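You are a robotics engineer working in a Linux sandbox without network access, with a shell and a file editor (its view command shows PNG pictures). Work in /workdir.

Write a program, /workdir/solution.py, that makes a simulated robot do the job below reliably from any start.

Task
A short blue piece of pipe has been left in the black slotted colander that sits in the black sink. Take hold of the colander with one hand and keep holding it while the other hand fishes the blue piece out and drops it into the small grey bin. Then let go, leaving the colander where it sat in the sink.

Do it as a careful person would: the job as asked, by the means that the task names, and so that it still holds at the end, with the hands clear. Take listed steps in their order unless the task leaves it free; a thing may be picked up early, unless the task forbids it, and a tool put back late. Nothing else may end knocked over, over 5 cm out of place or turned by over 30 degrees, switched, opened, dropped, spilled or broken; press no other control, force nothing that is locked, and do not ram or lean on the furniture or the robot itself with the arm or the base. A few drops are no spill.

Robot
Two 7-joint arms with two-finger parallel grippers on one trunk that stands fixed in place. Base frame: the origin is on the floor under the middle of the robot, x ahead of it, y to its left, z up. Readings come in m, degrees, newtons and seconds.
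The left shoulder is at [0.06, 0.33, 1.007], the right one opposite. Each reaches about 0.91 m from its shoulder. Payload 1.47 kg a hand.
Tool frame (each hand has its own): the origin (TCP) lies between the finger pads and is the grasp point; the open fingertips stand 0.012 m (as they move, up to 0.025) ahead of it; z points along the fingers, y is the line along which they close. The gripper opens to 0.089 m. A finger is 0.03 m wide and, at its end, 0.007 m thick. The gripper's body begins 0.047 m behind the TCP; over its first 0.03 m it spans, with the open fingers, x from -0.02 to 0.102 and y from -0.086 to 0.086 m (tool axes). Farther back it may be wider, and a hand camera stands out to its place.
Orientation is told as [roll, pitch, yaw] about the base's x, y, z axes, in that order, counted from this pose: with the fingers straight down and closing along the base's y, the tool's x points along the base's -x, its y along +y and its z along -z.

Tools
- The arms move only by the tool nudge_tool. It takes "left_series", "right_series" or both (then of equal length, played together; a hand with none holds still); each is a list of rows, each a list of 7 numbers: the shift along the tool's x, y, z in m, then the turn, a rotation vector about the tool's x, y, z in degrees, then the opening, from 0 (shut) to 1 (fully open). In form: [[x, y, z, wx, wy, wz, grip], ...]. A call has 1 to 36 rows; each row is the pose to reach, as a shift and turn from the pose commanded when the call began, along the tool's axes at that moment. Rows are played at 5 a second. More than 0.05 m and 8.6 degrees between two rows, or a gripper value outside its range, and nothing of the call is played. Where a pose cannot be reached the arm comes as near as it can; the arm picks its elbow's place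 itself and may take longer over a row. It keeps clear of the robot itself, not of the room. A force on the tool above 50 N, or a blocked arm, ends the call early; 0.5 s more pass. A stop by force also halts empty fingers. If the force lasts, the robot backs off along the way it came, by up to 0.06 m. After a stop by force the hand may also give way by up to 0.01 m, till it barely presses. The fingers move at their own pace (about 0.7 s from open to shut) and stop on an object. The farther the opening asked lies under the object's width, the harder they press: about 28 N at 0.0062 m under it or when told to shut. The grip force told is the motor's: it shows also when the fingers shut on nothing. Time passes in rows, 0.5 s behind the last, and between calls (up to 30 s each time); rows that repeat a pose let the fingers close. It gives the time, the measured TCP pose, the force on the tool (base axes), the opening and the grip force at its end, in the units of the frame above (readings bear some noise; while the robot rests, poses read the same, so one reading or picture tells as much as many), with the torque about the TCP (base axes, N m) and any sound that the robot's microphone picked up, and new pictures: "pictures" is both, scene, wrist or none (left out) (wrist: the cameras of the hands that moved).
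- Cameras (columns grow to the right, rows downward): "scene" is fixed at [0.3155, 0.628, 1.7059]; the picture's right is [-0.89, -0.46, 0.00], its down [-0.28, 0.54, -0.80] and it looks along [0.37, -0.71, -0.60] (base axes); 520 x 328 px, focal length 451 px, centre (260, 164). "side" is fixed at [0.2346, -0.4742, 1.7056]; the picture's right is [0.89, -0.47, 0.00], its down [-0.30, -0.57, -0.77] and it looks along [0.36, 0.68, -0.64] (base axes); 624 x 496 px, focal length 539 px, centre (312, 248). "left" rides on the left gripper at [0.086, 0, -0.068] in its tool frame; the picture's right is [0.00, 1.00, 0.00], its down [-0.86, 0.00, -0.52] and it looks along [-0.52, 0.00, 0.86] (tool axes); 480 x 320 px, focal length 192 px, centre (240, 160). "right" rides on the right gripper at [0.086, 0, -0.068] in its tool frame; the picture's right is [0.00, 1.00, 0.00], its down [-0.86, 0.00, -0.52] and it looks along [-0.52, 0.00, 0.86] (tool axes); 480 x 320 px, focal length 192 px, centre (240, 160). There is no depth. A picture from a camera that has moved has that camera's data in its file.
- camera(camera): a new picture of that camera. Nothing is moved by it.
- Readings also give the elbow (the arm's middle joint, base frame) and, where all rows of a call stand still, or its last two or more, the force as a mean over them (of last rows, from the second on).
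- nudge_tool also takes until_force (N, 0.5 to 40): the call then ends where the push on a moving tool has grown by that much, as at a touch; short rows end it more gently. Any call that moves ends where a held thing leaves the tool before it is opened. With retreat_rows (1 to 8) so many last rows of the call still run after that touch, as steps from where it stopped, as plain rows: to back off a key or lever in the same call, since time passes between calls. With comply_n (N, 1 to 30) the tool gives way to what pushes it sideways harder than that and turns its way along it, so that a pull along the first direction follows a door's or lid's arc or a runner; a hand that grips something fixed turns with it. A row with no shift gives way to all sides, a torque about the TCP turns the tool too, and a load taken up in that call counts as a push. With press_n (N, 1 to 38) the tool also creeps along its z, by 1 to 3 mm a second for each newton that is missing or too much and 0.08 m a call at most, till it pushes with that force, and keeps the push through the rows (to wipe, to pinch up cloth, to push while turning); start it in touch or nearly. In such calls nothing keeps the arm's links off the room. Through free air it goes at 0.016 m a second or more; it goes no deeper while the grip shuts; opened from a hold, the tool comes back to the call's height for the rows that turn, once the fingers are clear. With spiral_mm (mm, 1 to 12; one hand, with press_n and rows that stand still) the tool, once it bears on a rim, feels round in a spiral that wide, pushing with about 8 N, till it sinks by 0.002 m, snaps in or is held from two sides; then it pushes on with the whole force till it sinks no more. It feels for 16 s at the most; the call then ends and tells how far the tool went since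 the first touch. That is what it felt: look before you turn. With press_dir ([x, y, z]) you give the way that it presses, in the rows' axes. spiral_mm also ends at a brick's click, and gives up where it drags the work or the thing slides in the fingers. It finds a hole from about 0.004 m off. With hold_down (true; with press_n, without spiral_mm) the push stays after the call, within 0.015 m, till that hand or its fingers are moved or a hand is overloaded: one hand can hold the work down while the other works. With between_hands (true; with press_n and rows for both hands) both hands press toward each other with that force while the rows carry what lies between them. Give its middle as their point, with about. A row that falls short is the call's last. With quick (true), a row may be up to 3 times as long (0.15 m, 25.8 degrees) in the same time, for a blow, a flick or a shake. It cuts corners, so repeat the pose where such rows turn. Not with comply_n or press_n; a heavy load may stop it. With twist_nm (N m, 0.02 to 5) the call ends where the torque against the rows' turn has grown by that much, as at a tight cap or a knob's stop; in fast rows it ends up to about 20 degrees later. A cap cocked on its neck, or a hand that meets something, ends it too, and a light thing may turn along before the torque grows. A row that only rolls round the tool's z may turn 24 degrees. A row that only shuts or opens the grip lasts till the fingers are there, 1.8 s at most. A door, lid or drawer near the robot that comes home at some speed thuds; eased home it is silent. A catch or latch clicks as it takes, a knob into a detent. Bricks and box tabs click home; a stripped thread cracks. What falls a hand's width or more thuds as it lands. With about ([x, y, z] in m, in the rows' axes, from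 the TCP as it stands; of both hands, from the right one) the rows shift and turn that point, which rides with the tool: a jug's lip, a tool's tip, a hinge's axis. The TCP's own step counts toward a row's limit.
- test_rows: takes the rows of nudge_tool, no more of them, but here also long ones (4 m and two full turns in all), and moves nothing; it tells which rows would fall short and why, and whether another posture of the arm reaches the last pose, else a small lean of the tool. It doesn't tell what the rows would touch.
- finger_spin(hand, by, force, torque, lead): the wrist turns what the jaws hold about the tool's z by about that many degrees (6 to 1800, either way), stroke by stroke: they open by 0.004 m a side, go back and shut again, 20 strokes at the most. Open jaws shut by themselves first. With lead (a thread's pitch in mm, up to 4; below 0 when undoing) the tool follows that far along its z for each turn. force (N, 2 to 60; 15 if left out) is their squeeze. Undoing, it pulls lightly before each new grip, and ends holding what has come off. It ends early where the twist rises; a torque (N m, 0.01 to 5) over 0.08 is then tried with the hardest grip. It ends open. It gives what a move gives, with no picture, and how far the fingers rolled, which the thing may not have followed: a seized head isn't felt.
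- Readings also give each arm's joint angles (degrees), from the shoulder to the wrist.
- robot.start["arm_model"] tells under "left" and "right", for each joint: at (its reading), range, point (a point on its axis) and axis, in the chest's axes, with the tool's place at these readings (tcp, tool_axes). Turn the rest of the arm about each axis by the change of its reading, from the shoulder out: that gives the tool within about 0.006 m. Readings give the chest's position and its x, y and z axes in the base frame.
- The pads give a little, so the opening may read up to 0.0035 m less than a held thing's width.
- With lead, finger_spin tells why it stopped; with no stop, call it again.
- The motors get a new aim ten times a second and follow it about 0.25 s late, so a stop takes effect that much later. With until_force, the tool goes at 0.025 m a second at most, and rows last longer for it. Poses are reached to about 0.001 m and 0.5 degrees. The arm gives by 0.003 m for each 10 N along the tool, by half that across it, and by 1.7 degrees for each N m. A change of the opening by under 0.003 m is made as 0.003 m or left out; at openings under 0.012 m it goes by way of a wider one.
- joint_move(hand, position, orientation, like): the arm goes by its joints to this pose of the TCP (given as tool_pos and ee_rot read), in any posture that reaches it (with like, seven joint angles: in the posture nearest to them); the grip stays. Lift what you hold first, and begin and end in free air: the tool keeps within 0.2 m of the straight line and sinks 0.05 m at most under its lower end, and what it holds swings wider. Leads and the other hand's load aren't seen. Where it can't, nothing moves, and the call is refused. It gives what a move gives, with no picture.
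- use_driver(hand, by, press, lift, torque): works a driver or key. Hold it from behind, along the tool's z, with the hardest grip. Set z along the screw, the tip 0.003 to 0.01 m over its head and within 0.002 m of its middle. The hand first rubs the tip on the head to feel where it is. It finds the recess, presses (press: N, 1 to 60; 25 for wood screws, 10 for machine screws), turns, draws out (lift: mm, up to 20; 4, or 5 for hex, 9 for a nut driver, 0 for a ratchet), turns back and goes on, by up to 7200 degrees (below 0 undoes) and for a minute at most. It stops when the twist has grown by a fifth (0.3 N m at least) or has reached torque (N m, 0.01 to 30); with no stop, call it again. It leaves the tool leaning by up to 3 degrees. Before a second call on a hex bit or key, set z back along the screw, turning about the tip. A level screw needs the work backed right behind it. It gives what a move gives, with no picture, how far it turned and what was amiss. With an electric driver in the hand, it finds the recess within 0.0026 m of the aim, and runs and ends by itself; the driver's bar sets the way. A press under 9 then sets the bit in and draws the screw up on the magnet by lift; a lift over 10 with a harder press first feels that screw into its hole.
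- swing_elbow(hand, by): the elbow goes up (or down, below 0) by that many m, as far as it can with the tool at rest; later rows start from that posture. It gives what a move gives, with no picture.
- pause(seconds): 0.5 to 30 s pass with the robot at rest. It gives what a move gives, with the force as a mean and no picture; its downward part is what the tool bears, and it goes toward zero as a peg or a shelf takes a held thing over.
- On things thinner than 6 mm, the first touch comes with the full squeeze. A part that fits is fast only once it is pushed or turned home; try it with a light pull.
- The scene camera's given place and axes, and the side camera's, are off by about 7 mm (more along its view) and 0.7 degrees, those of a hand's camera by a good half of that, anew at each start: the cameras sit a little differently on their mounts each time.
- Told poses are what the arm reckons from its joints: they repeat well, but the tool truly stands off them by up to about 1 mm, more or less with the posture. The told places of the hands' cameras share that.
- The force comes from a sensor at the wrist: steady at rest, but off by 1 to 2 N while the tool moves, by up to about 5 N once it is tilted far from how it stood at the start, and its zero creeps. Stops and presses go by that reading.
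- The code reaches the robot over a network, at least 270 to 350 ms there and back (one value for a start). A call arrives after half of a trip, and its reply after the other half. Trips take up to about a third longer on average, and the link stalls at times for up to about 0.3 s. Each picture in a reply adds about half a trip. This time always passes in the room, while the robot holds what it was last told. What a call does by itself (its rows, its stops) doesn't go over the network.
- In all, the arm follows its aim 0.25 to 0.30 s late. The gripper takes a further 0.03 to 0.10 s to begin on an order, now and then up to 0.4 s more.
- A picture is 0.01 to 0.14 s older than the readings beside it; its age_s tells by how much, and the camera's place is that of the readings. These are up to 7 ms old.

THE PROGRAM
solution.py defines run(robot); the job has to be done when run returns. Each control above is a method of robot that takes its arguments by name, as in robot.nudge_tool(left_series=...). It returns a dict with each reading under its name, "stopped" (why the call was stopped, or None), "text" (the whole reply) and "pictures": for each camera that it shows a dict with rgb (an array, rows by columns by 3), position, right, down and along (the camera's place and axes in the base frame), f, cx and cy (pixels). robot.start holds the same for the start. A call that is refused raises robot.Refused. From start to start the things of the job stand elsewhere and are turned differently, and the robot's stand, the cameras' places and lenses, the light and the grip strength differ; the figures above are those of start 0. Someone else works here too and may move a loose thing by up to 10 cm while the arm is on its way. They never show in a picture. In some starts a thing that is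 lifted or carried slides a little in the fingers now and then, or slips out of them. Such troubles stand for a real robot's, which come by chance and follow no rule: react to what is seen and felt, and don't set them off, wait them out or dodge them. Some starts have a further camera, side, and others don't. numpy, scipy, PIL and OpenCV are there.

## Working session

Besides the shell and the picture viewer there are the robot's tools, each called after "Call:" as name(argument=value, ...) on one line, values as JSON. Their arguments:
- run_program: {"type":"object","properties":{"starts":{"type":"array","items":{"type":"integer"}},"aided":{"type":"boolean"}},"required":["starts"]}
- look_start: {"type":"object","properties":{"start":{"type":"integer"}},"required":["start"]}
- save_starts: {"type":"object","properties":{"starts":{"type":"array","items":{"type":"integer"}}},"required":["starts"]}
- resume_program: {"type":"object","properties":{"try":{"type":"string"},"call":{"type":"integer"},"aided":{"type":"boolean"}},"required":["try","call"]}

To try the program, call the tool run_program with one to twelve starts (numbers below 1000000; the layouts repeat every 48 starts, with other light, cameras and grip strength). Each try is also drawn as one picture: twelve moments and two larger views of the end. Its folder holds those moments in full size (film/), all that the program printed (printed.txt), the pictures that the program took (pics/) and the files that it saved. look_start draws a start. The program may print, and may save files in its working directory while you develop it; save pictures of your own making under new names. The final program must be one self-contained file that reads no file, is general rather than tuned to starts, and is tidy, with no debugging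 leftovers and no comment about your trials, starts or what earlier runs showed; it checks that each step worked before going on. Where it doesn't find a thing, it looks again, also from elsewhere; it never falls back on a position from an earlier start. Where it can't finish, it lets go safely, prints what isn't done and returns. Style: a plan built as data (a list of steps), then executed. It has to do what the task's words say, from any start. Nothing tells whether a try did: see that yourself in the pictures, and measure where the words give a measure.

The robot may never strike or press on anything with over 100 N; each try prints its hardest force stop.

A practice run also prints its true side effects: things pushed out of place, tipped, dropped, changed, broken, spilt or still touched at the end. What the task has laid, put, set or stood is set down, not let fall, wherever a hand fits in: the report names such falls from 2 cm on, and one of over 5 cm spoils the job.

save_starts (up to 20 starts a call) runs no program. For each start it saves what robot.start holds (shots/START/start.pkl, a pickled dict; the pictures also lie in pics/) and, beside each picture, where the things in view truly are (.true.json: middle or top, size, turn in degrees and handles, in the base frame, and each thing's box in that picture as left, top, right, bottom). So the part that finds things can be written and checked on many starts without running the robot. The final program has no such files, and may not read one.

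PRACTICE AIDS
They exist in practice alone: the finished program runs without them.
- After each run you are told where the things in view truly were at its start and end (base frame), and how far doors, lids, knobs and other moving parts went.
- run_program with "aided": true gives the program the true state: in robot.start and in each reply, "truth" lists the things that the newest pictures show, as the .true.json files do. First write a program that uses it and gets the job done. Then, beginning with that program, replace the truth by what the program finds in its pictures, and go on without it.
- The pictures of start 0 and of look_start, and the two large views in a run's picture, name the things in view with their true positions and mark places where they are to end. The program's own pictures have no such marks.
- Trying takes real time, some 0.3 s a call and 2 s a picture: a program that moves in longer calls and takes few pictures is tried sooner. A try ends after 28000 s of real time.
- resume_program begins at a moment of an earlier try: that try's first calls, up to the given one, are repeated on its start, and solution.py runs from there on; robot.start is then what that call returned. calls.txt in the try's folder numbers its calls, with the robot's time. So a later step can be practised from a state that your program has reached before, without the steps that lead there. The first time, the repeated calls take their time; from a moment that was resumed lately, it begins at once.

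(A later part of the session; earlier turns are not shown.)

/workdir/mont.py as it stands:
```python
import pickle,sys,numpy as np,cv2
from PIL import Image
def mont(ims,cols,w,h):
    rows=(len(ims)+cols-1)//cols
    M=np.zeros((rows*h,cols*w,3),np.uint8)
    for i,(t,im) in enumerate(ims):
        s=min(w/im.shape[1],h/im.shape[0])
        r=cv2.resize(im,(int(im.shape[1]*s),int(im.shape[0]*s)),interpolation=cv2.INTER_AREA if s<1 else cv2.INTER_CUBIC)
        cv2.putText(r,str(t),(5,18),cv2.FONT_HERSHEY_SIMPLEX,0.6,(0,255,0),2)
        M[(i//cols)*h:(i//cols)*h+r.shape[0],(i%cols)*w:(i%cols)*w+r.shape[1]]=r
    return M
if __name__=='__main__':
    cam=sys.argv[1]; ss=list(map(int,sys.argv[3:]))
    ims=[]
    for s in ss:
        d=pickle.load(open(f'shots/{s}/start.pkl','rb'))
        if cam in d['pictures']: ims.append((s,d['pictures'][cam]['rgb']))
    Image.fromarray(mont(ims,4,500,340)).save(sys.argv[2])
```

View /workdir/view/sc1.png

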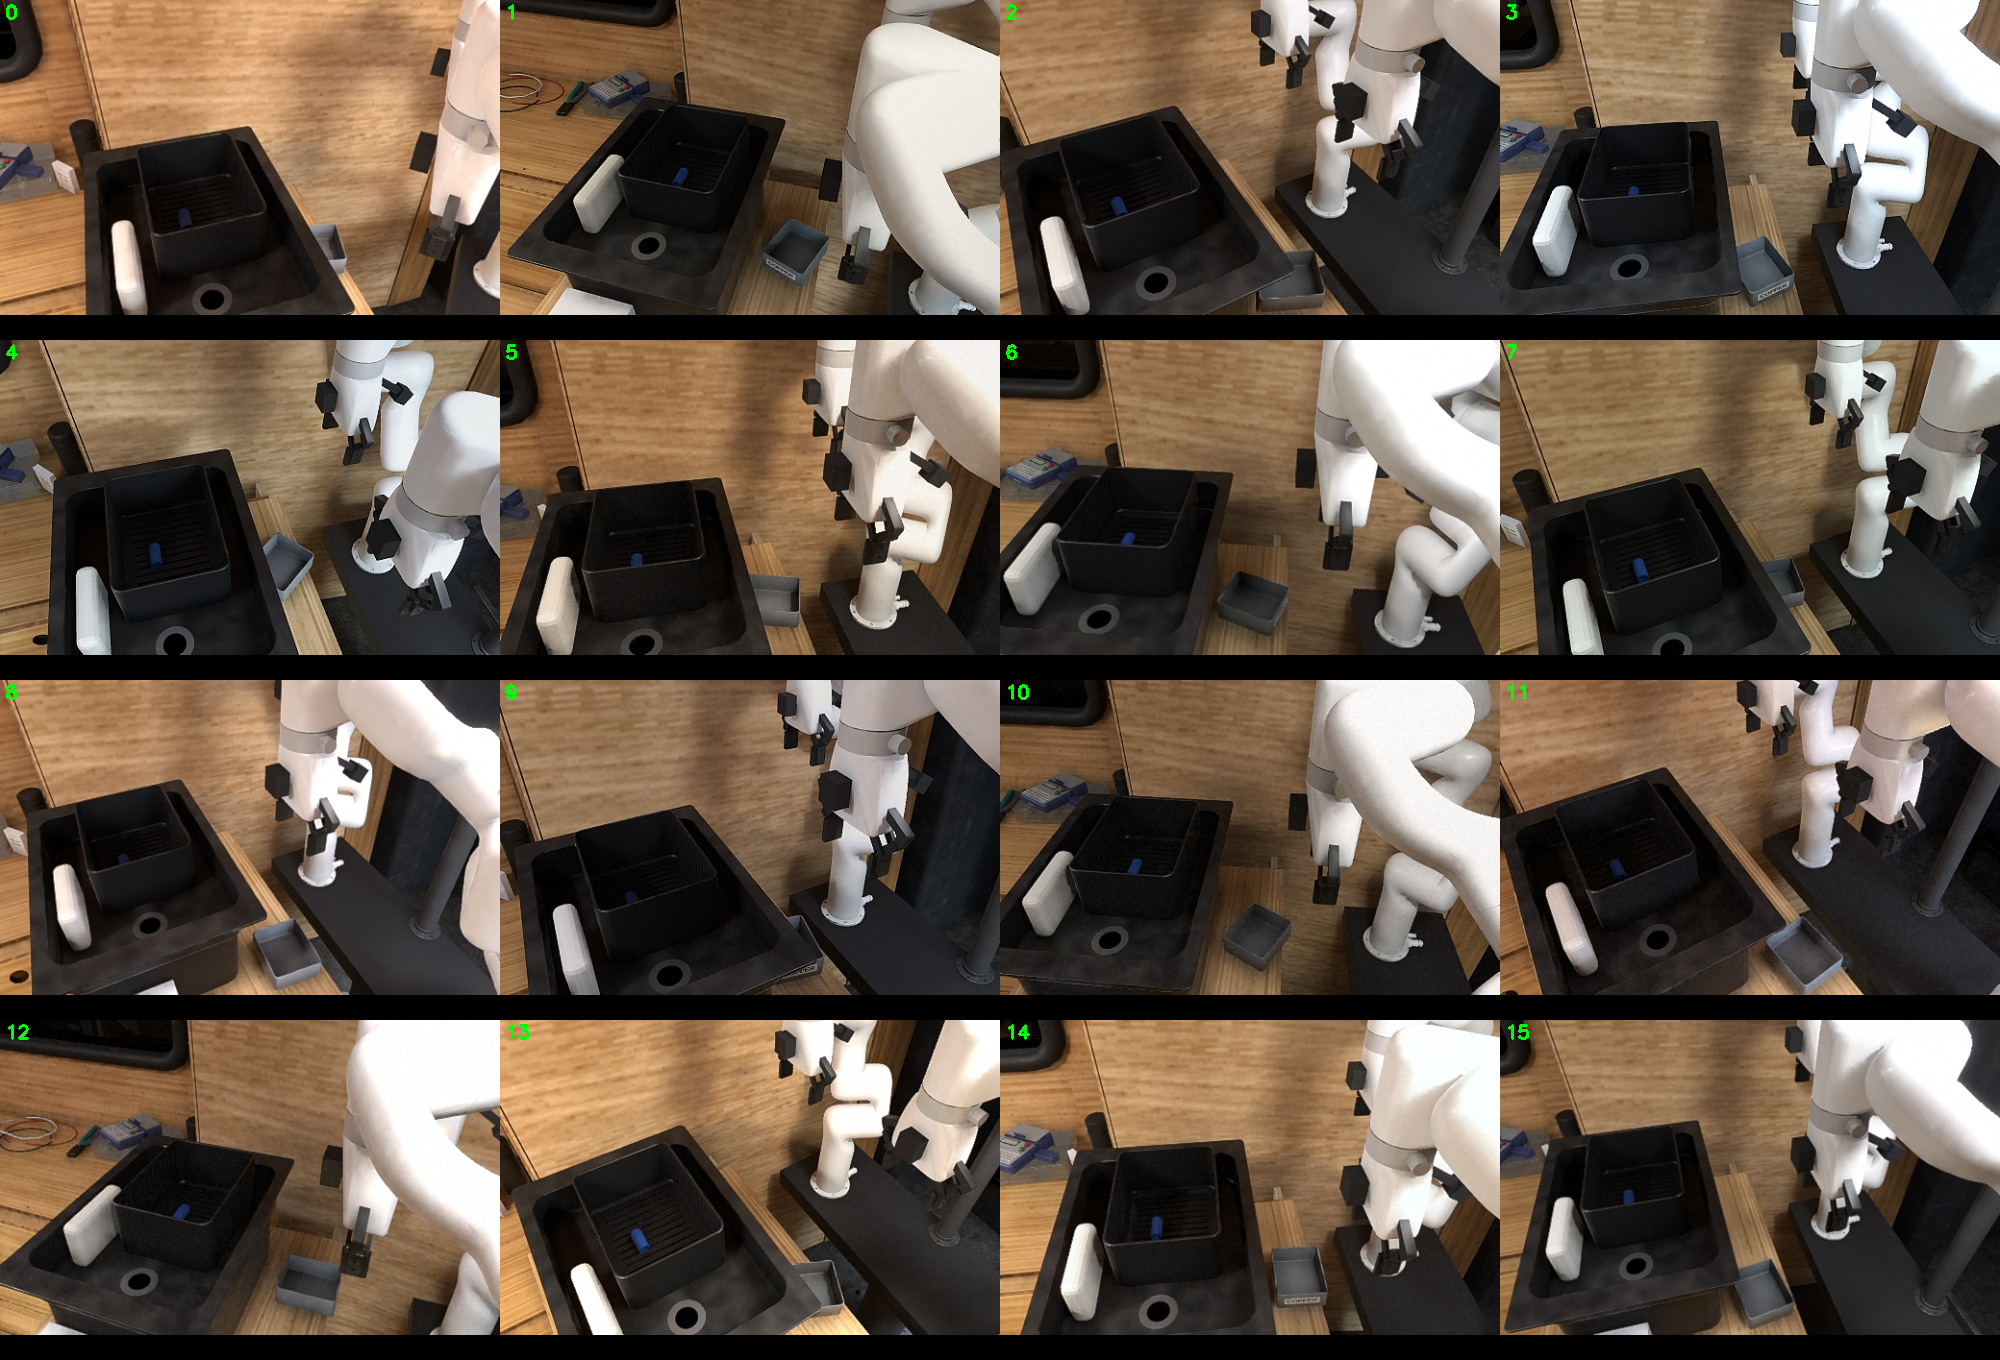

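View /workdir/view/sc2.png

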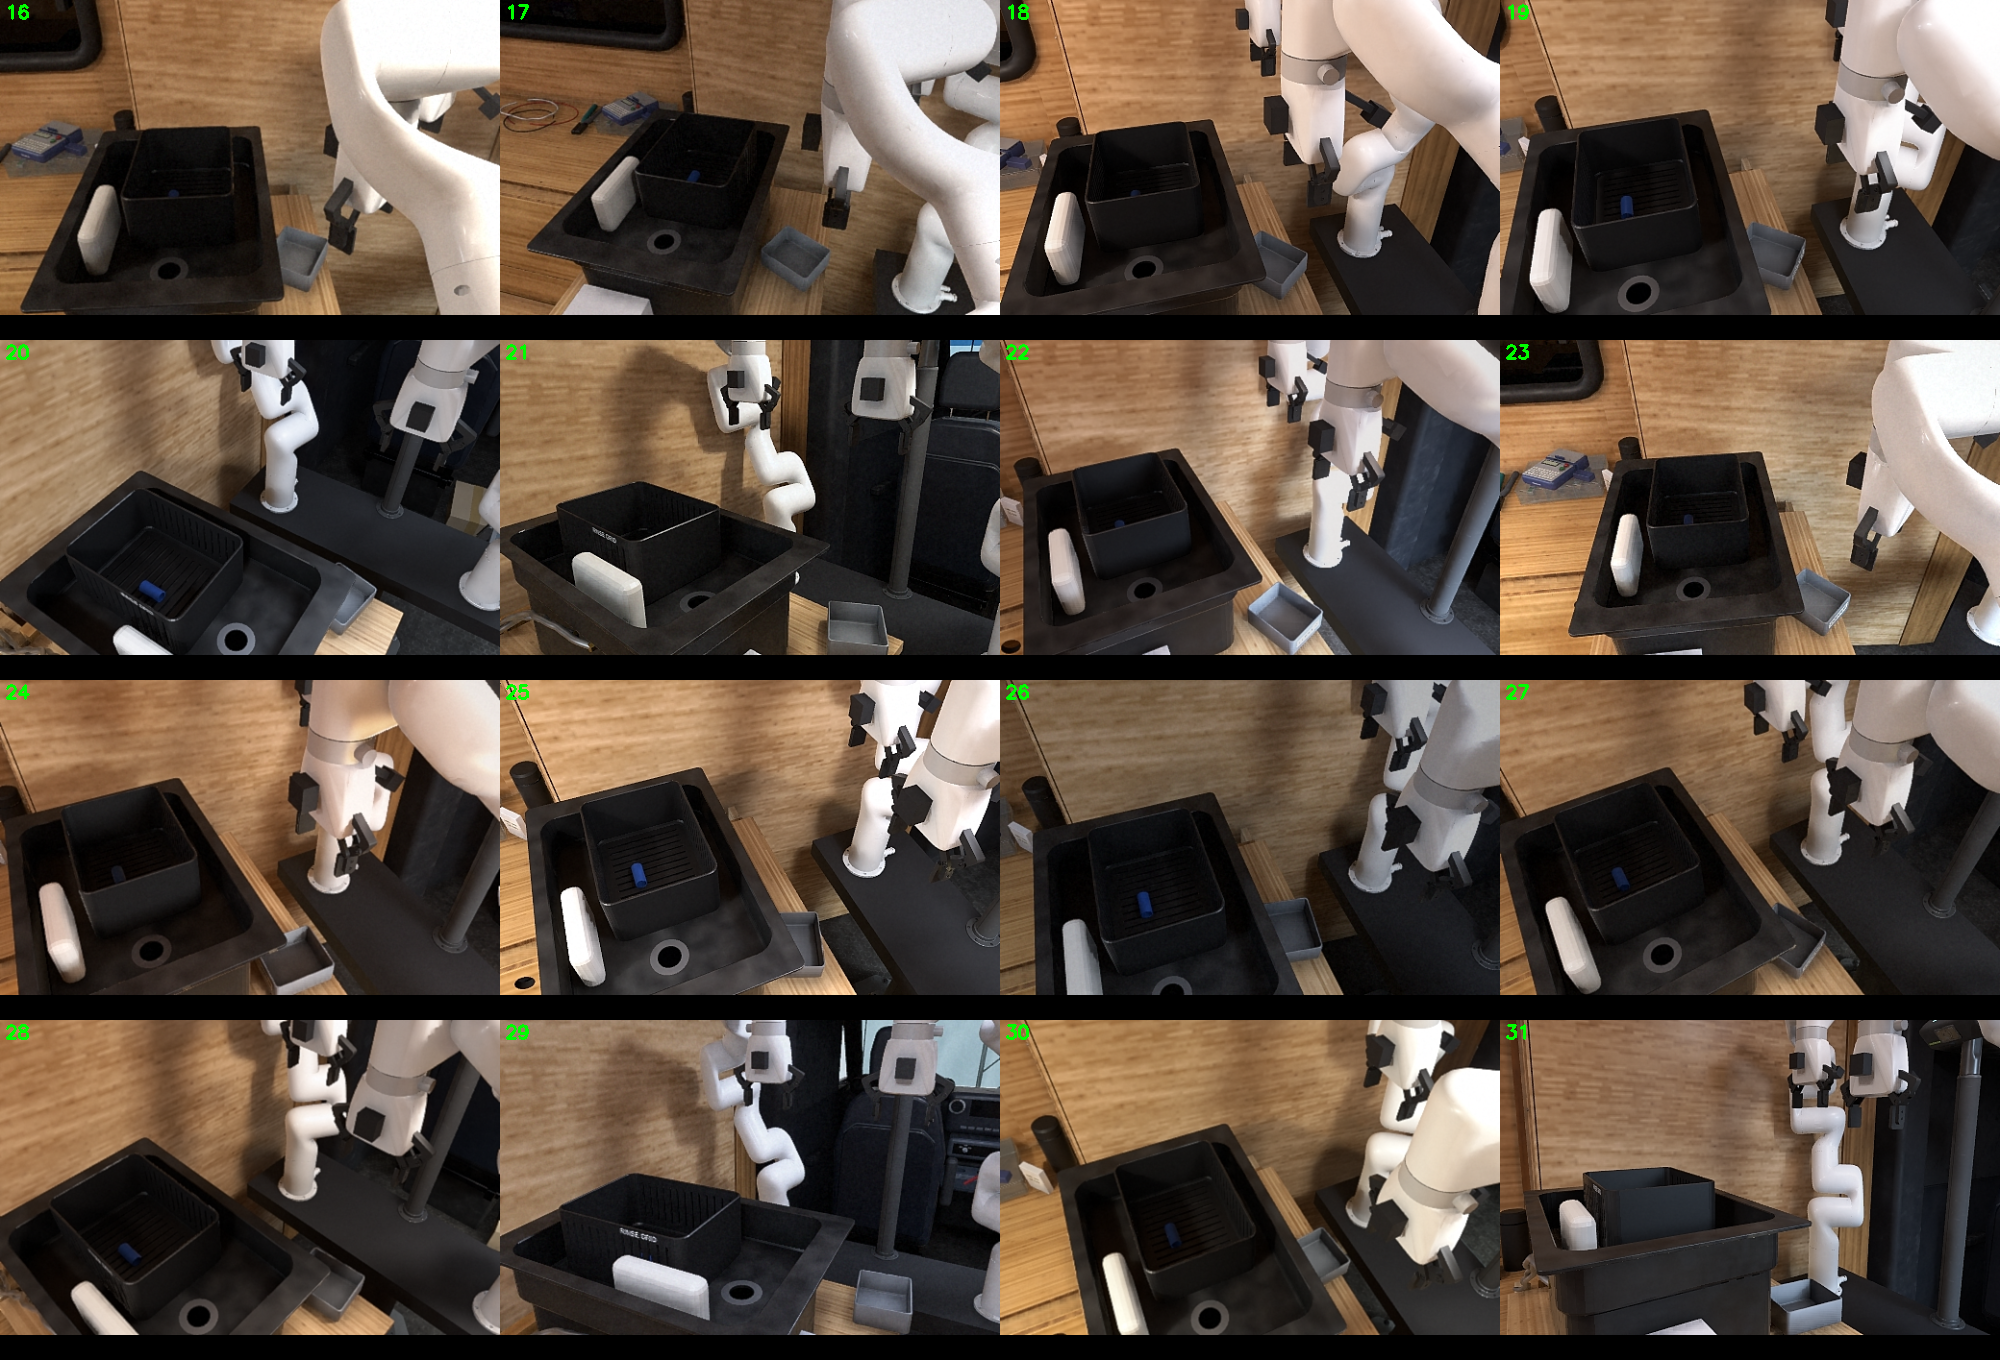

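View /workdir/view/sd1.png

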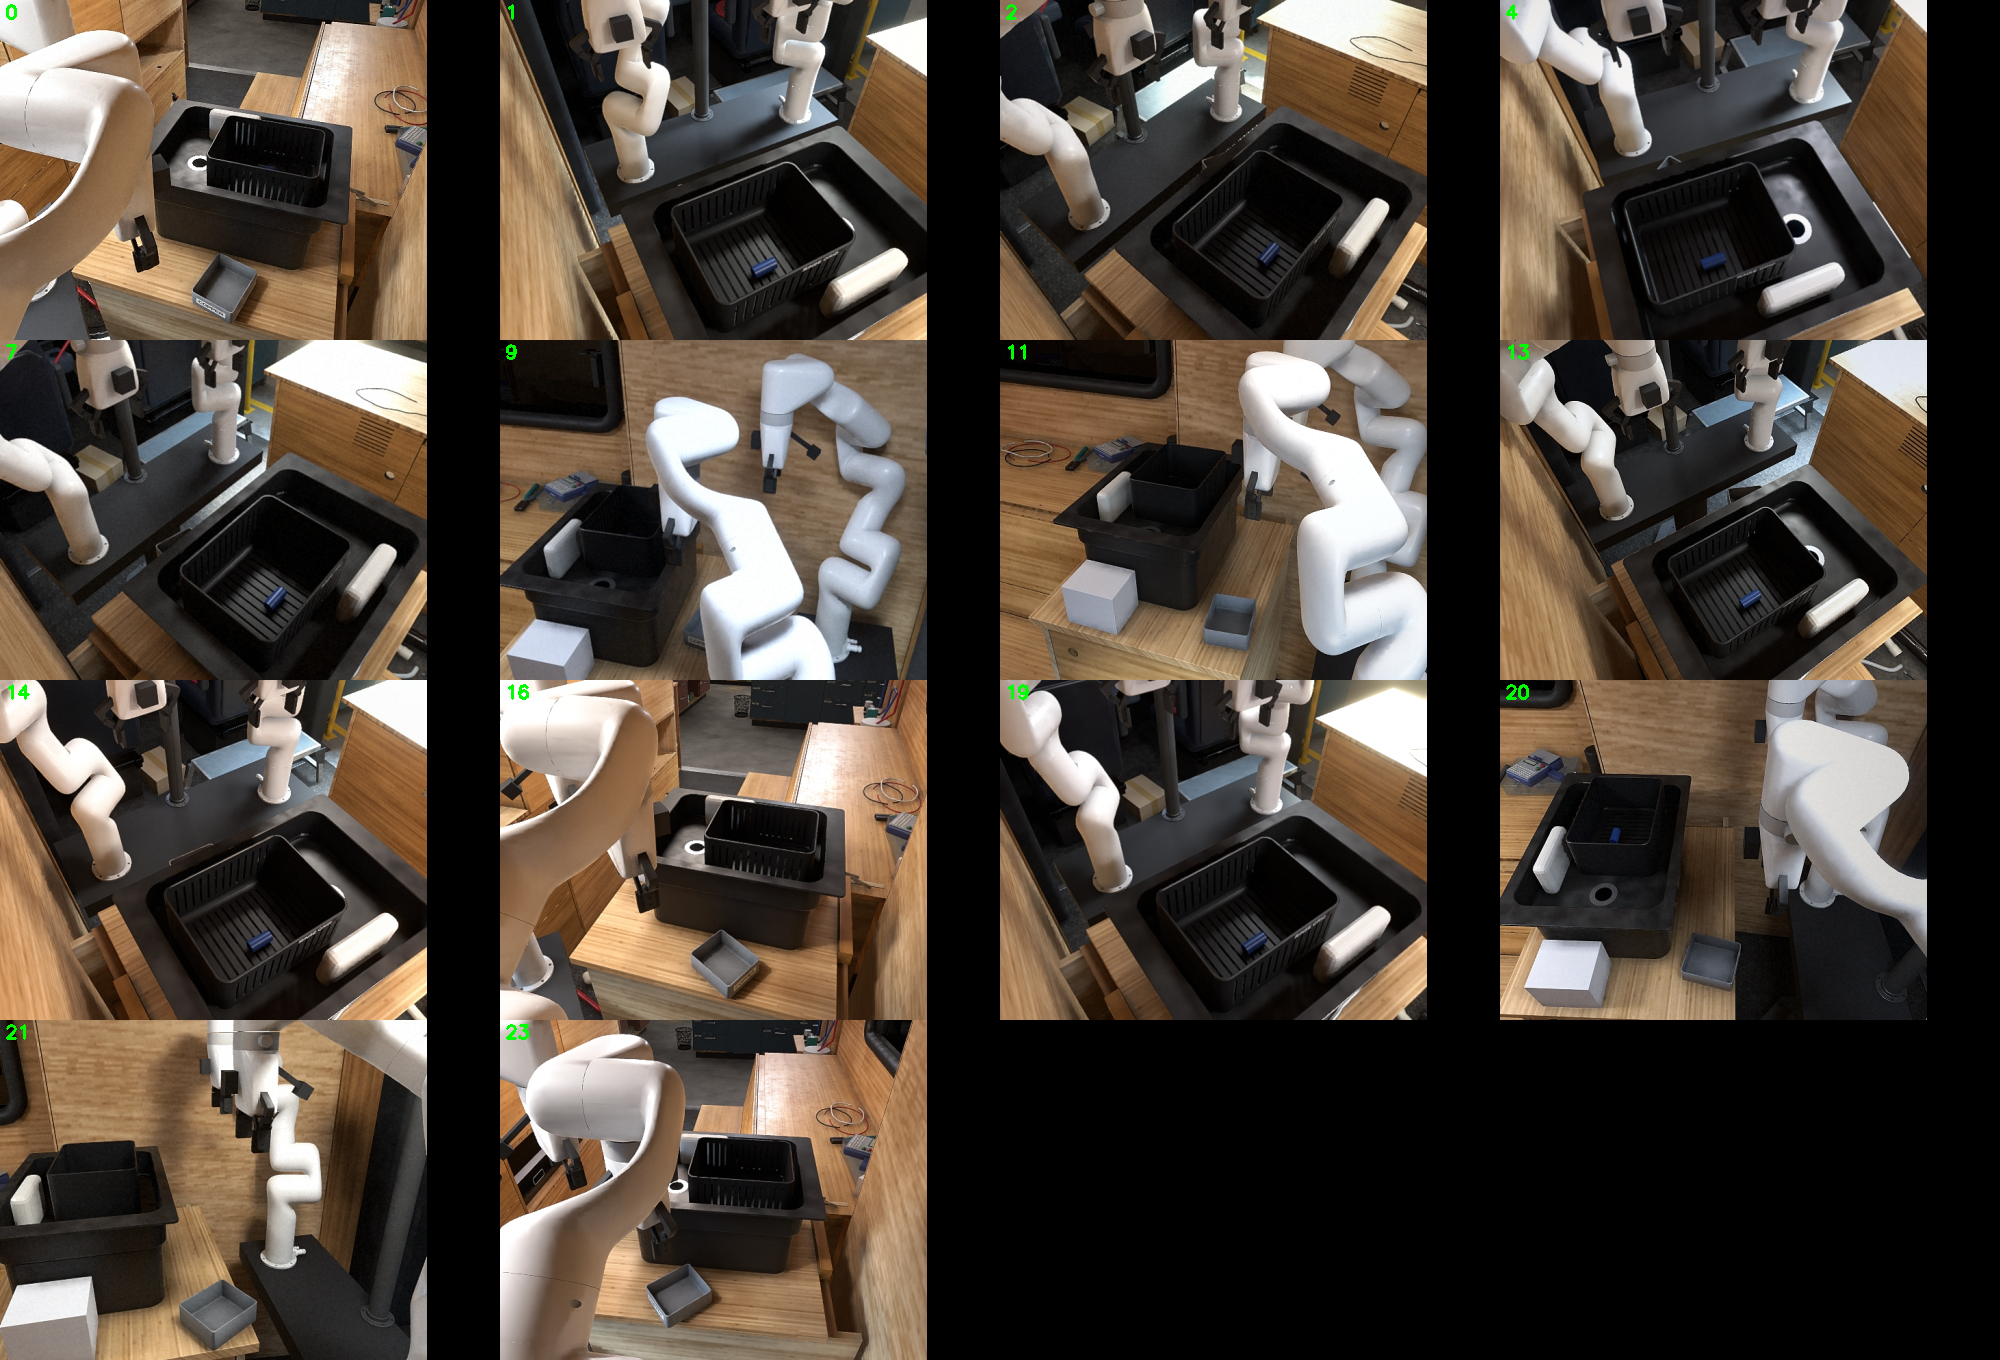

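```bash
cd /workdir; python3 - <<'E'
import pickle,numpy as np,cv2
from PIL import Image
def crop(s,cam,box,k):
    d=pickle.load(open(f'shots/{s}/start.pkl','rb'))
    im=d['pictures'][cam]['rgb'][box[1]:box[3],box[0]:box[2]]
    return cv2.resize(im,None,fx=k,fy=k,interpolation=cv2.INTER_CUBIC)
a=crop(9,'side',(300,0,560,260),3)
b=crop(29,'scene',(200,0,460,260),3)
c=crop(18,'scene',(220,0,480,260),3)
d=crop(21,'side',(260,0,520,260),3)
Image.fromarray(np.vstack([np.hstack([a,b]),np.hstack([c,d])])).save('view/g.png')
E
```

```text
(no output)
```

View /workdir/view/g.png

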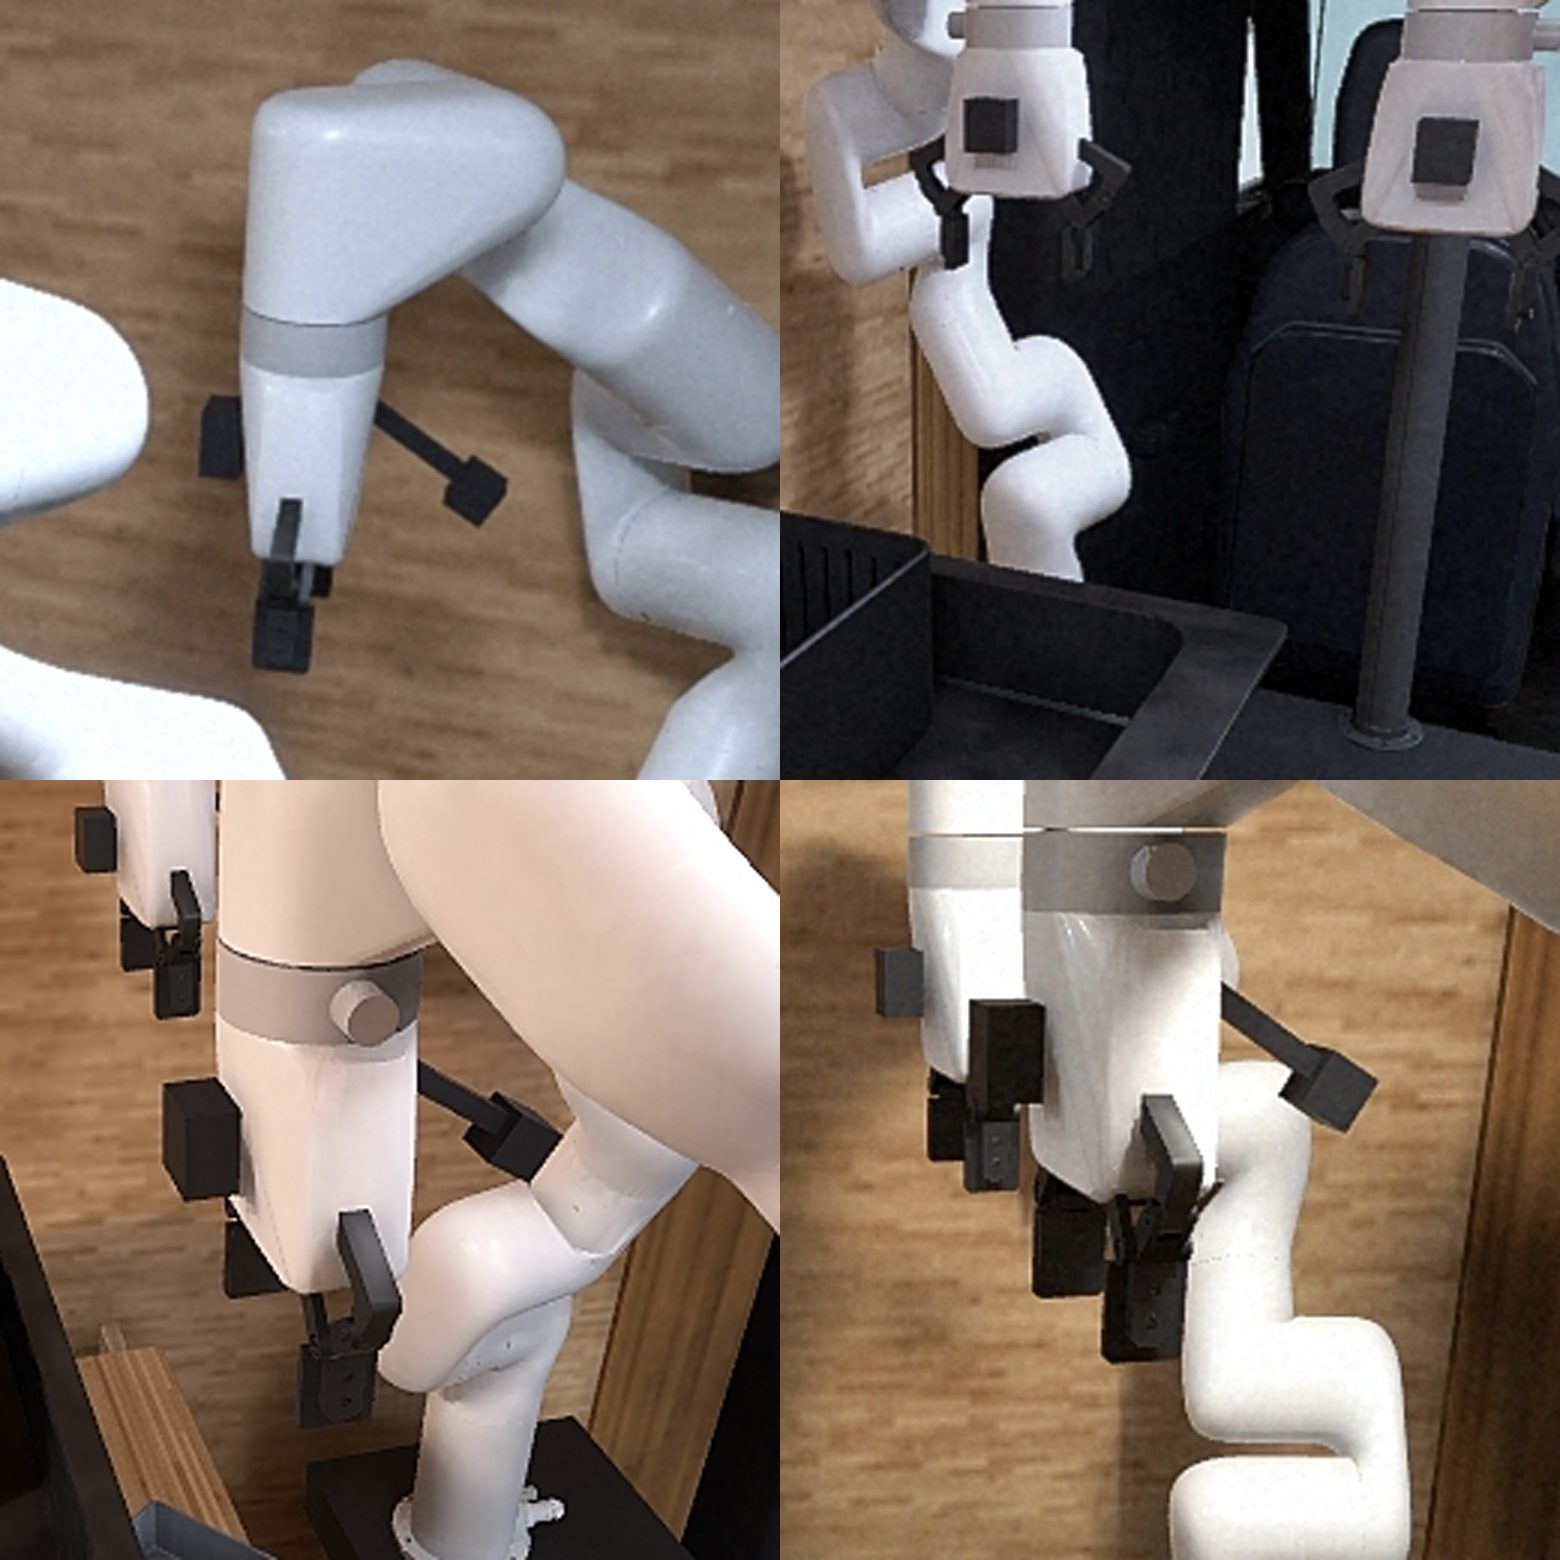

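Call:
save_starts(starts=[32,33,34,35,36,37,38,39,40,41,42,43,44,45,46,47])

```text
shots/32: start.pkl, pics/000_scene.true.json, pics/000_right.true.json, pics/000_left.true.json
shots/33: start.pkl, pics/000_scene.true.json, pics/000_right.true.json, pics/000_left.true.json, pics/000_side.true.json
shots/34: start.pkl, pics/000_scene.true.json, pics/000_right.true.json, pics/000_left.true.json, pics/000_side.true.json
shots/35: start.pkl, pics/000_scene.true.json, pics/000_right.true.json, pics/000_left.true.json, pics/000_side.true.json
shots/36: start.pkl, pics/000_scene.true.json, pics/000_right.true.json, pics/000_left.true.json, pics/000_side.true.json
shots/37: start.pkl, pics/000_scene.true.json, pics/000_right.true.json, pics/000_left.true.json, pics/000_side.true.json
shots/38: start.pkl, pics/000_scene.true.json, pics/000_right.true.json, pics/000_left.true.json, pics/000_side.true.json
shots/39: start.pkl, pics/000_scene.true.json, pics/000_right.true.json, pics/000_left.true.json, pics/000_side.true.json
shots/40: start.pkl, pics/000_scene.true.json, pics/000_right.true.json, pics/000_left.true.json
shots/41: start.pkl, pics/000_scene.true.json, pics/000_right.true.json, pics/000_left.true.json, pics/000_side.true.json
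shots/42: start.pkl, pics/000_scene.true.json, pics/000_right.true.json, pics/000_left.true.json, pics/000_side.true.json
shots/43: start.pkl, pics/000_scene.true.json, pics/000_right.true.json, pics/000_left.true.json, pics/000_side.true.json
shots/44: start.pkl, pics/000_scene.true.json, pics/000_right.true.json, pics/000_left.true.json, pics/000_side.true.json
shots/45: start.pkl, pics/000_scene.true.json, pics/000_right.true.json, pics/000_left.true.json, pics/000_side.true.json
shots/46: start.pkl, pics/000_scene.true.json, pics/000_right.true.json, pics/000_left.true.json, pics/000_side.true.json
shots/47: start.pkl, pics/000_scene.true.json, pics/000_right.true.json, pics/000_left.true.json, pics/000_side.true.json
```

```bash
cd /workdir; cat > common.py <<'E'
import pickle,json,glob,os,numpy as np
def load(s):
    d=pickle.load(open(f'/workdir/shots/{s}/start.pkl','rb'))
    th={}
    for f in glob.glob(f'/workdir/shots/{s}/pics/*.true.json'):
        for t in json.load(open(f))['things']: th[t['name']]=t
    return d,th
def proj(p,P):
    d=np.asarray(P,float)-p['position']
    z=d@p['along']
    return np.stack([p['cx']+p['f']*(d@p['right'])/z,p['cy']+p['f']*(d@p['down'])/z],-1)
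def ray(p,u,v):
    r=np.array(p['along'])+(u-p['cx'])/p['f']*np.array(p['right'])+(v-p['cy'])/p['f']*np.array(p['down'])
    return r/np.linalg.norm(r)
def onz(p,u,v,z):
    r=ray(p,u,v); return p['position']+r*(z-p['position'][2])/r[2]
def Rz(a):
    a=np.radians(a); return np.array([[np.cos(a),-np.sin(a),0],[np.sin(a),np.cos(a),0],[0,0,1]])
E
python3 - <<'E'
from common import *
for s in range(48):
    d,th=load(s)
    c=th['sink colander']; R=Rz(c['yaw']); C=np.array(c['centre'])
    b=th['parts bin']; p=th.get('pipe offcut')
    print(s,c['centre'][:2],c['yaw'],'pipe',None if p is None else ((np.array(p['centre'])-C)@R).round(3)[:2],'bin',b['centre'][:2],b['yaw'],'rel',((np.array(b['centre'])-C)@R).round(3)[:2],'L',np.round(d['left_tool_pos'],2),'R',np.round(d['right_tool_pos'],2), [n for n in th if n not in('sink colander','parts bin','pipe offcut','flanged sink')] or '')
E
```

```text
0 [0.693, 0.113] 135.0 pipe [-0.   -0.03] bin [0.495, -0.041] -58.0 rel [0.031 0.249] L [0.28 0.16 1.29] R [ 0.3  -0.12  1.29] 
1 [0.67, -0.26] 90.0 pipe [ 0.   -0.03] bin [0.42, -0.246] 160.0 rel [0.014 0.25 ] L [0.32 0.   1.3 ] R [ 0.29 -0.36  1.29] 
2 [0.62, -0.26] 90.0 pipe [ 0.   -0.03] bin [0.384, -0.049] 67.0 rel [0.211 0.236] L [0.32 0.02 1.29] R [ 0.3  -0.25  1.3 ] 
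3 [0.62, -0.26] 90.0 pipe [ 0.   -0.03] bin [0.389, -0.153] -159.0 rel [0.107 0.231] L [0.32 0.   1.3 ] R [ 0.28 -0.27  1.3 ] 
4 [0.62, -0.26] 90.0 pipe [ 0.   -0.03] bin [0.38, -0.259] -53.0 rel [0.001 0.24 ] L [0.32 0.   1.29] R [ 0.28 -0.27  1.3 ] 
5 [0.62, -0.26] 90.0 pipe [ 0.   -0.03] bin [0.373, -0.256] -107.0 rel [0.004 0.247] L [ 0.32 -0.01  1.3 ] R [ 0.26 -0.29  1.29] 
6 [0.67, -0.21] 90.0 pipe [ 0.   -0.03] bin [0.436, -0.213] -110.0 rel [-0.003  0.234] L [0.32 0.01 1.3 ] R [ 0.23 -0.22  1.3 ] 
7 [0.67, -0.26] 90.0 pipe [ 0.   -0.03] bin [0.421, -0.23] -101.0 rel [0.03  0.249] L [0.32 0.02 1.3 ] R [ 0.29 -0.26  1.3 ] 
8 [0.62, -0.26] 90.0 pipe [ 0.   -0.03] bin [0.379, 0.012] -3.0 rel [0.272 0.241] L [0.39 0.04 1.29] R [ 0.25 -0.2   1.33] 
9 [0.62, -0.26] 90.0 pipe [ 0.   -0.03] bin [0.372, -0.14] 169.0 rel [0.12  0.248] L [0.39 0.03 1.29] R [ 0.26 -0.29  1.3 ] 
10 [0.67, -0.21] 90.0 pipe [ 0.   -0.03] bin [0.418, -0.172] -29.0 rel [0.038 0.252] L [0.32 0.   1.3 ] R [ 0.23 -0.22  1.35] 
11 [0.62, -0.26] 90.0 pipe [ 0.   -0.03] bin [0.375, 0.028] 6.0 rel [0.288 0.245] L [0.32 0.06 1.3 ] R [ 0.31 -0.24  1.29] 
12 [0.67, -0.21] 90.0 pipe [ 0.   -0.03] bin [0.413, -0.247] 91.0 rel [-0.037  0.257] L [ 0.32 -0.    1.29] R [ 0.25 -0.2   1.29] 
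13 [0.67, -0.21] 90.0 pipe [ 0.   -0.03] bin [0.419, -0.002] 65.0 rel [0.208 0.251] L [0.31 0.06 1.29] R [ 0.32 -0.23  1.3 ] 
14 [0.62, -0.21] 90.0 pipe [ 0.   -0.03] bin [0.354, -0.167] 177.0 rel [0.043 0.266] L [0.32 0.05 1.3 ] R [ 0.24 -0.22  1.29] 
15 [0.62, -0.26] 90.0 pipe [ 0.   -0.03] bin [0.385, -0.035] 8.0 rel [0.225 0.235] L [0.32 0.05 1.3 ] R [ 0.24 -0.21  1.34] 
16 [0.693, 0.113] 135.0 pipe [-0.   -0.03] bin [0.501, -0.029] 15.0 rel [0.035 0.236] L [0.27 0.17 1.29] R [ 0.31 -0.08  1.3 ] 
17 [0.62, -0.26] 90.0 pipe [ 0.   -0.03] bin [0.386, -0.215] 64.0 rel [0.045 0.234] L [ 0.32 -0.03  1.3 ] R [ 0.23 -0.22  1.34] 
18 [0.62, -0.26] 90.0 pipe [ 0.   -0.03] bin [0.384, -0.153] 40.0 rel [0.107 0.236] L [0.39 0.03 1.29] R [ 0.33 -0.4   1.29] 
19 [0.62, -0.26] 90.0 pipe [ 0.   -0.03] bin [0.378, -0.19] -128.0 rel [0.07  0.242] L [ 0.32 -0.02  1.29] R [ 0.24 -0.22  1.35] 
20 [0.67, -0.26] 90.0 pipe [ 0.   -0.03] bin [0.421, 0.025] -102.0 rel [0.285 0.249] L [0.32 0.06 1.3 ] R [ 0.29 -0.27  1.29] 
21 [0.62, -0.26] 90.0 pipe [ 0.   -0.03] bin [0.378, 0.087] -60.0 rel [0.347 0.242] L [0.31 0.07 1.3 ] R [ 0.29 -0.26  1.3 ] 
22 [0.62, -0.31] 90.0 pipe [ 0.   -0.03] bin [0.369, -0.045] -158.0 rel [0.265 0.251] L [0.32 0.01 1.29] R [ 0.25 -0.3   1.29] 
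23 [0.693, 0.113] 135.0 pipe [-0.   -0.03] bin [0.421, 0.033] -93.0 rel [0.136 0.249] L [0.28 0.16 1.29] R [ 0.31 -0.08  1.29] 
24 [0.62, -0.26] 90.0 pipe [ 0.   -0.03] bin [0.379, -0.024] 87.0 rel [0.236 0.241] L [0.39 0.03 1.29] R [ 0.23 -0.22  1.32] 
25 [0.67, -0.26] 90.0 pipe [ 0.   -0.03] bin [0.435, -0.076] -21.0 rel [0.184 0.235] L [0.32 0.02 1.3 ] R [ 0.26 -0.19  1.3 ] 
26 [0.67, -0.21] 90.0 pipe [ 0.   -0.03] bin [0.414, -0.143] -9.0 rel [0.067 0.256] L [0.32 0.01 1.3 ] R [ 0.24 -0.21  1.33] 
27 [0.62, -0.26] 90.0 pipe [ 0.   -0.03] bin [0.386, -0.046] -158.0 rel [0.214 0.234] L [0.32 0.01 1.3 ] R [ 0.31 -0.24  1.29] 
28 [0.67, -0.26] 90.0 pipe [ 0.   -0.03] bin [0.403, 0.008] 5.0 rel [0.268 0.267] L [0.39 0.03 1.29] R [ 0.26 -0.19  1.32] 
29 [0.67, -0.31] 90.0 pipe [ 0.   -0.03] bin [0.416, 0.067] -83.0 rel [0.377 0.254] L [0.32 0.05 1.3 ] R [ 0.3  -0.26  1.3 ] 
30 [0.62, -0.26] 90.0 pipe [ 0.   -0.03] bin [0.364, -0.164] -83.0 rel [0.096 0.256] L [0.39 0.04 1.3 ] R [ 0.24 -0.21  1.34] 
31 [0.67, -0.21] 90.0 pipe [ 0.   -0.03] bin [0.42, -0.013] -96.0 rel [0.197 0.25 ] L [0.31 0.06 1.3 ] R [ 0.24 -0.21  1.34] 
32 [0.62, -0.31] 90.0 pipe [ 0.   -0.03] bin [0.383, -0.254] 28.0 rel [0.056 0.237] L [ 0.32 -0.01  1.29] R [ 0.27 -0.38  1.3 ] 
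33 [0.693, 0.113] 135.0 pipe [-0.   -0.03] bin [0.513, -0.079] -44.0 rel [-0.008  0.263] L [0.27 0.17 1.33] R [ 0.3  -0.1   1.29] 
34 [0.693, 0.113] 135.0 pipe [-0.   -0.03] bin [0.465, 0.028] 58.0 rel [0.101 0.221] L [0.29 0.14 1.29] R [ 0.31 -0.08  1.29] 
35 [0.67, -0.21] 90.0 pipe [ 0.   -0.03] bin [0.425, 0.053] 12.0 rel [0.263 0.245] L [0.31 0.06 1.3 ] R [ 0.27 -0.17  1.29] 
36 [0.62, -0.21] 90.0 pipe [ 0.   -0.03] bin [0.381, -0.123] 85.0 rel [0.087 0.239] L [0.32 0.01 1.29] R [ 0.24 -0.21  1.34] 
37 [0.62, -0.21] 90.0 pipe [ 0.   -0.03] bin [0.379, -0.129] 116.0 rel [0.081 0.241] L [0.39 0.05 1.3 ] R [ 0.32 -0.33  1.3 ] ['foam packing block']
38 [0.67, -0.21] 90.0 pipe [ 0.   -0.03] bin [0.43, 0.024] -67.0 rel [0.234 0.24 ] L [0.32 0.06 1.29] R [ 0.27 -0.17  1.3 ] 
39 [0.67, -0.26] 90.0 pipe [ 0.   -0.03] bin [0.455, 0.075] -3.0 rel [0.335 0.215] L [0.31 0.08 1.29] R [ 0.26 -0.19  1.3 ] 
40 [0.693, 0.255] 135.0 pipe [ 0.   -0.03] bin [0.288, 0.34] 126.0 rel [0.346 0.226] L [0.25 0.3  1.29] R [ 0.33 -0.33  1.29] 
41 [0.693, 0.113] 135.0 pipe [-0.   -0.03] bin [0.479, -0.02] 105.0 rel [0.057 0.245] L [0.28 0.16 1.32] R [ 0.31 -0.07  1.29] 
42 [0.62, -0.21] 90.0 pipe [ 0.   -0.03] bin [0.367, 0.101] -7.0 rel [0.311 0.253] L [0.39 0.05 1.29] R [ 0.25 -0.2   1.29] ['foam packing block']
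43 [0.62, -0.26] 90.0 pipe [ 0.   -0.03] bin [0.37, 0.049] -104.0 rel [0.309 0.25 ] L [0.39 0.03 1.29] R [ 0.32 -0.23  1.3 ] 
44 [0.764, 0.113] 135.0 pipe [-0.   -0.03] bin [0.532, 0.006] -28.0 rel [0.088 0.24 ] L [0.29 0.14 1.29] R [ 0.31 -0.06  1.32] 
45 [0.67, -0.21] 90.0 pipe [ 0.   -0.03] bin [0.41, 0.042] -6.0 rel [0.252 0.26 ] L [0.32 0.05 1.29] R [ 0.25 -0.2   1.3 ] 
46 [0.62, -0.26] 90.0 pipe [ 0.   -0.03] bin [0.369, -0.218] 11.0 rel [0.042 0.251] L [ 0.32 -0.01  1.29] R [ 0.28 -0.37  1.3 ] 
47 [0.67, -0.26] 90.0 pipe [ 0.   -0.03] bin [0.413, 0.063] -171.0 rel [0.323 0.257] L [0.31 0.06 1.29] R [ 0.27 -0.18  1.34] 
```

```bash
cd /workdir; cat >> common.py <<'E'
def roomcam(s,cam):
    d,th=load(s); p=dict(d['pictures'][cam]); c=th['sink colander']; R=Rz(c['yaw']); C=np.array(c['centre'][:2]+[0])
    p['position']=(p['position']-C)@R
    for k in('right','down','along'): p[k]=p[k]@R
    return p
def rectify(p,O,ex,ey,xr,yr,res):
    import cv2
    xs=np.arange(xr[0],xr[1],res); ys=np.arange(yr[0],yr[1],res)
    X,Y=np.meshgrid(xs,ys)
    P=np.array(O)+X[...,None]*np.array(ex)+Y[...,None]*np.array(ey)
    uv=proj(p,P).astype(np.float32)
    uv[((P-p['position'])@p['along'])<0.01]=-10
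    return cv2.remap(p['rgb'],uv[...,0],uv[...,1],cv2.INTER_LINEAR)
E
python3 - <<'E'
from common import *
import cv2
from PIL import Image
from mont import mont
ims=[]
for s,cam in [(0,'left'),(0,'right'),(0,'side'),(4,'right'),(4,'left'),(21,'left'),(1,'right'),(11,'side')]:
    p=roomcam(s,cam)
    im=rectify(p,[0,0,0.9],[1,0,0],[0,-1,0],(-0.5,0.7),(-0.6,0.4),0.0025)
    im=im.copy()
    for k in range(-5,8):
        x=int((k*0.1+0.5)/0.0025); cv2.line(im,(x,0),(x,399),(0,255,255) if k==0 else (0,120,120),1)
    for k in range(-6,5):
        y=int((k*0.1+0.6)/0.0025); cv2.line(im,(0,y),(479,y),(0,255,255) if k==0 else (0,120,120),1)
    ims.append((f'{s}{cam}',im))
Image.fromarray(mont(ims,4,480,400)).save('view/r.png')
E
```

```text
(no output)
```

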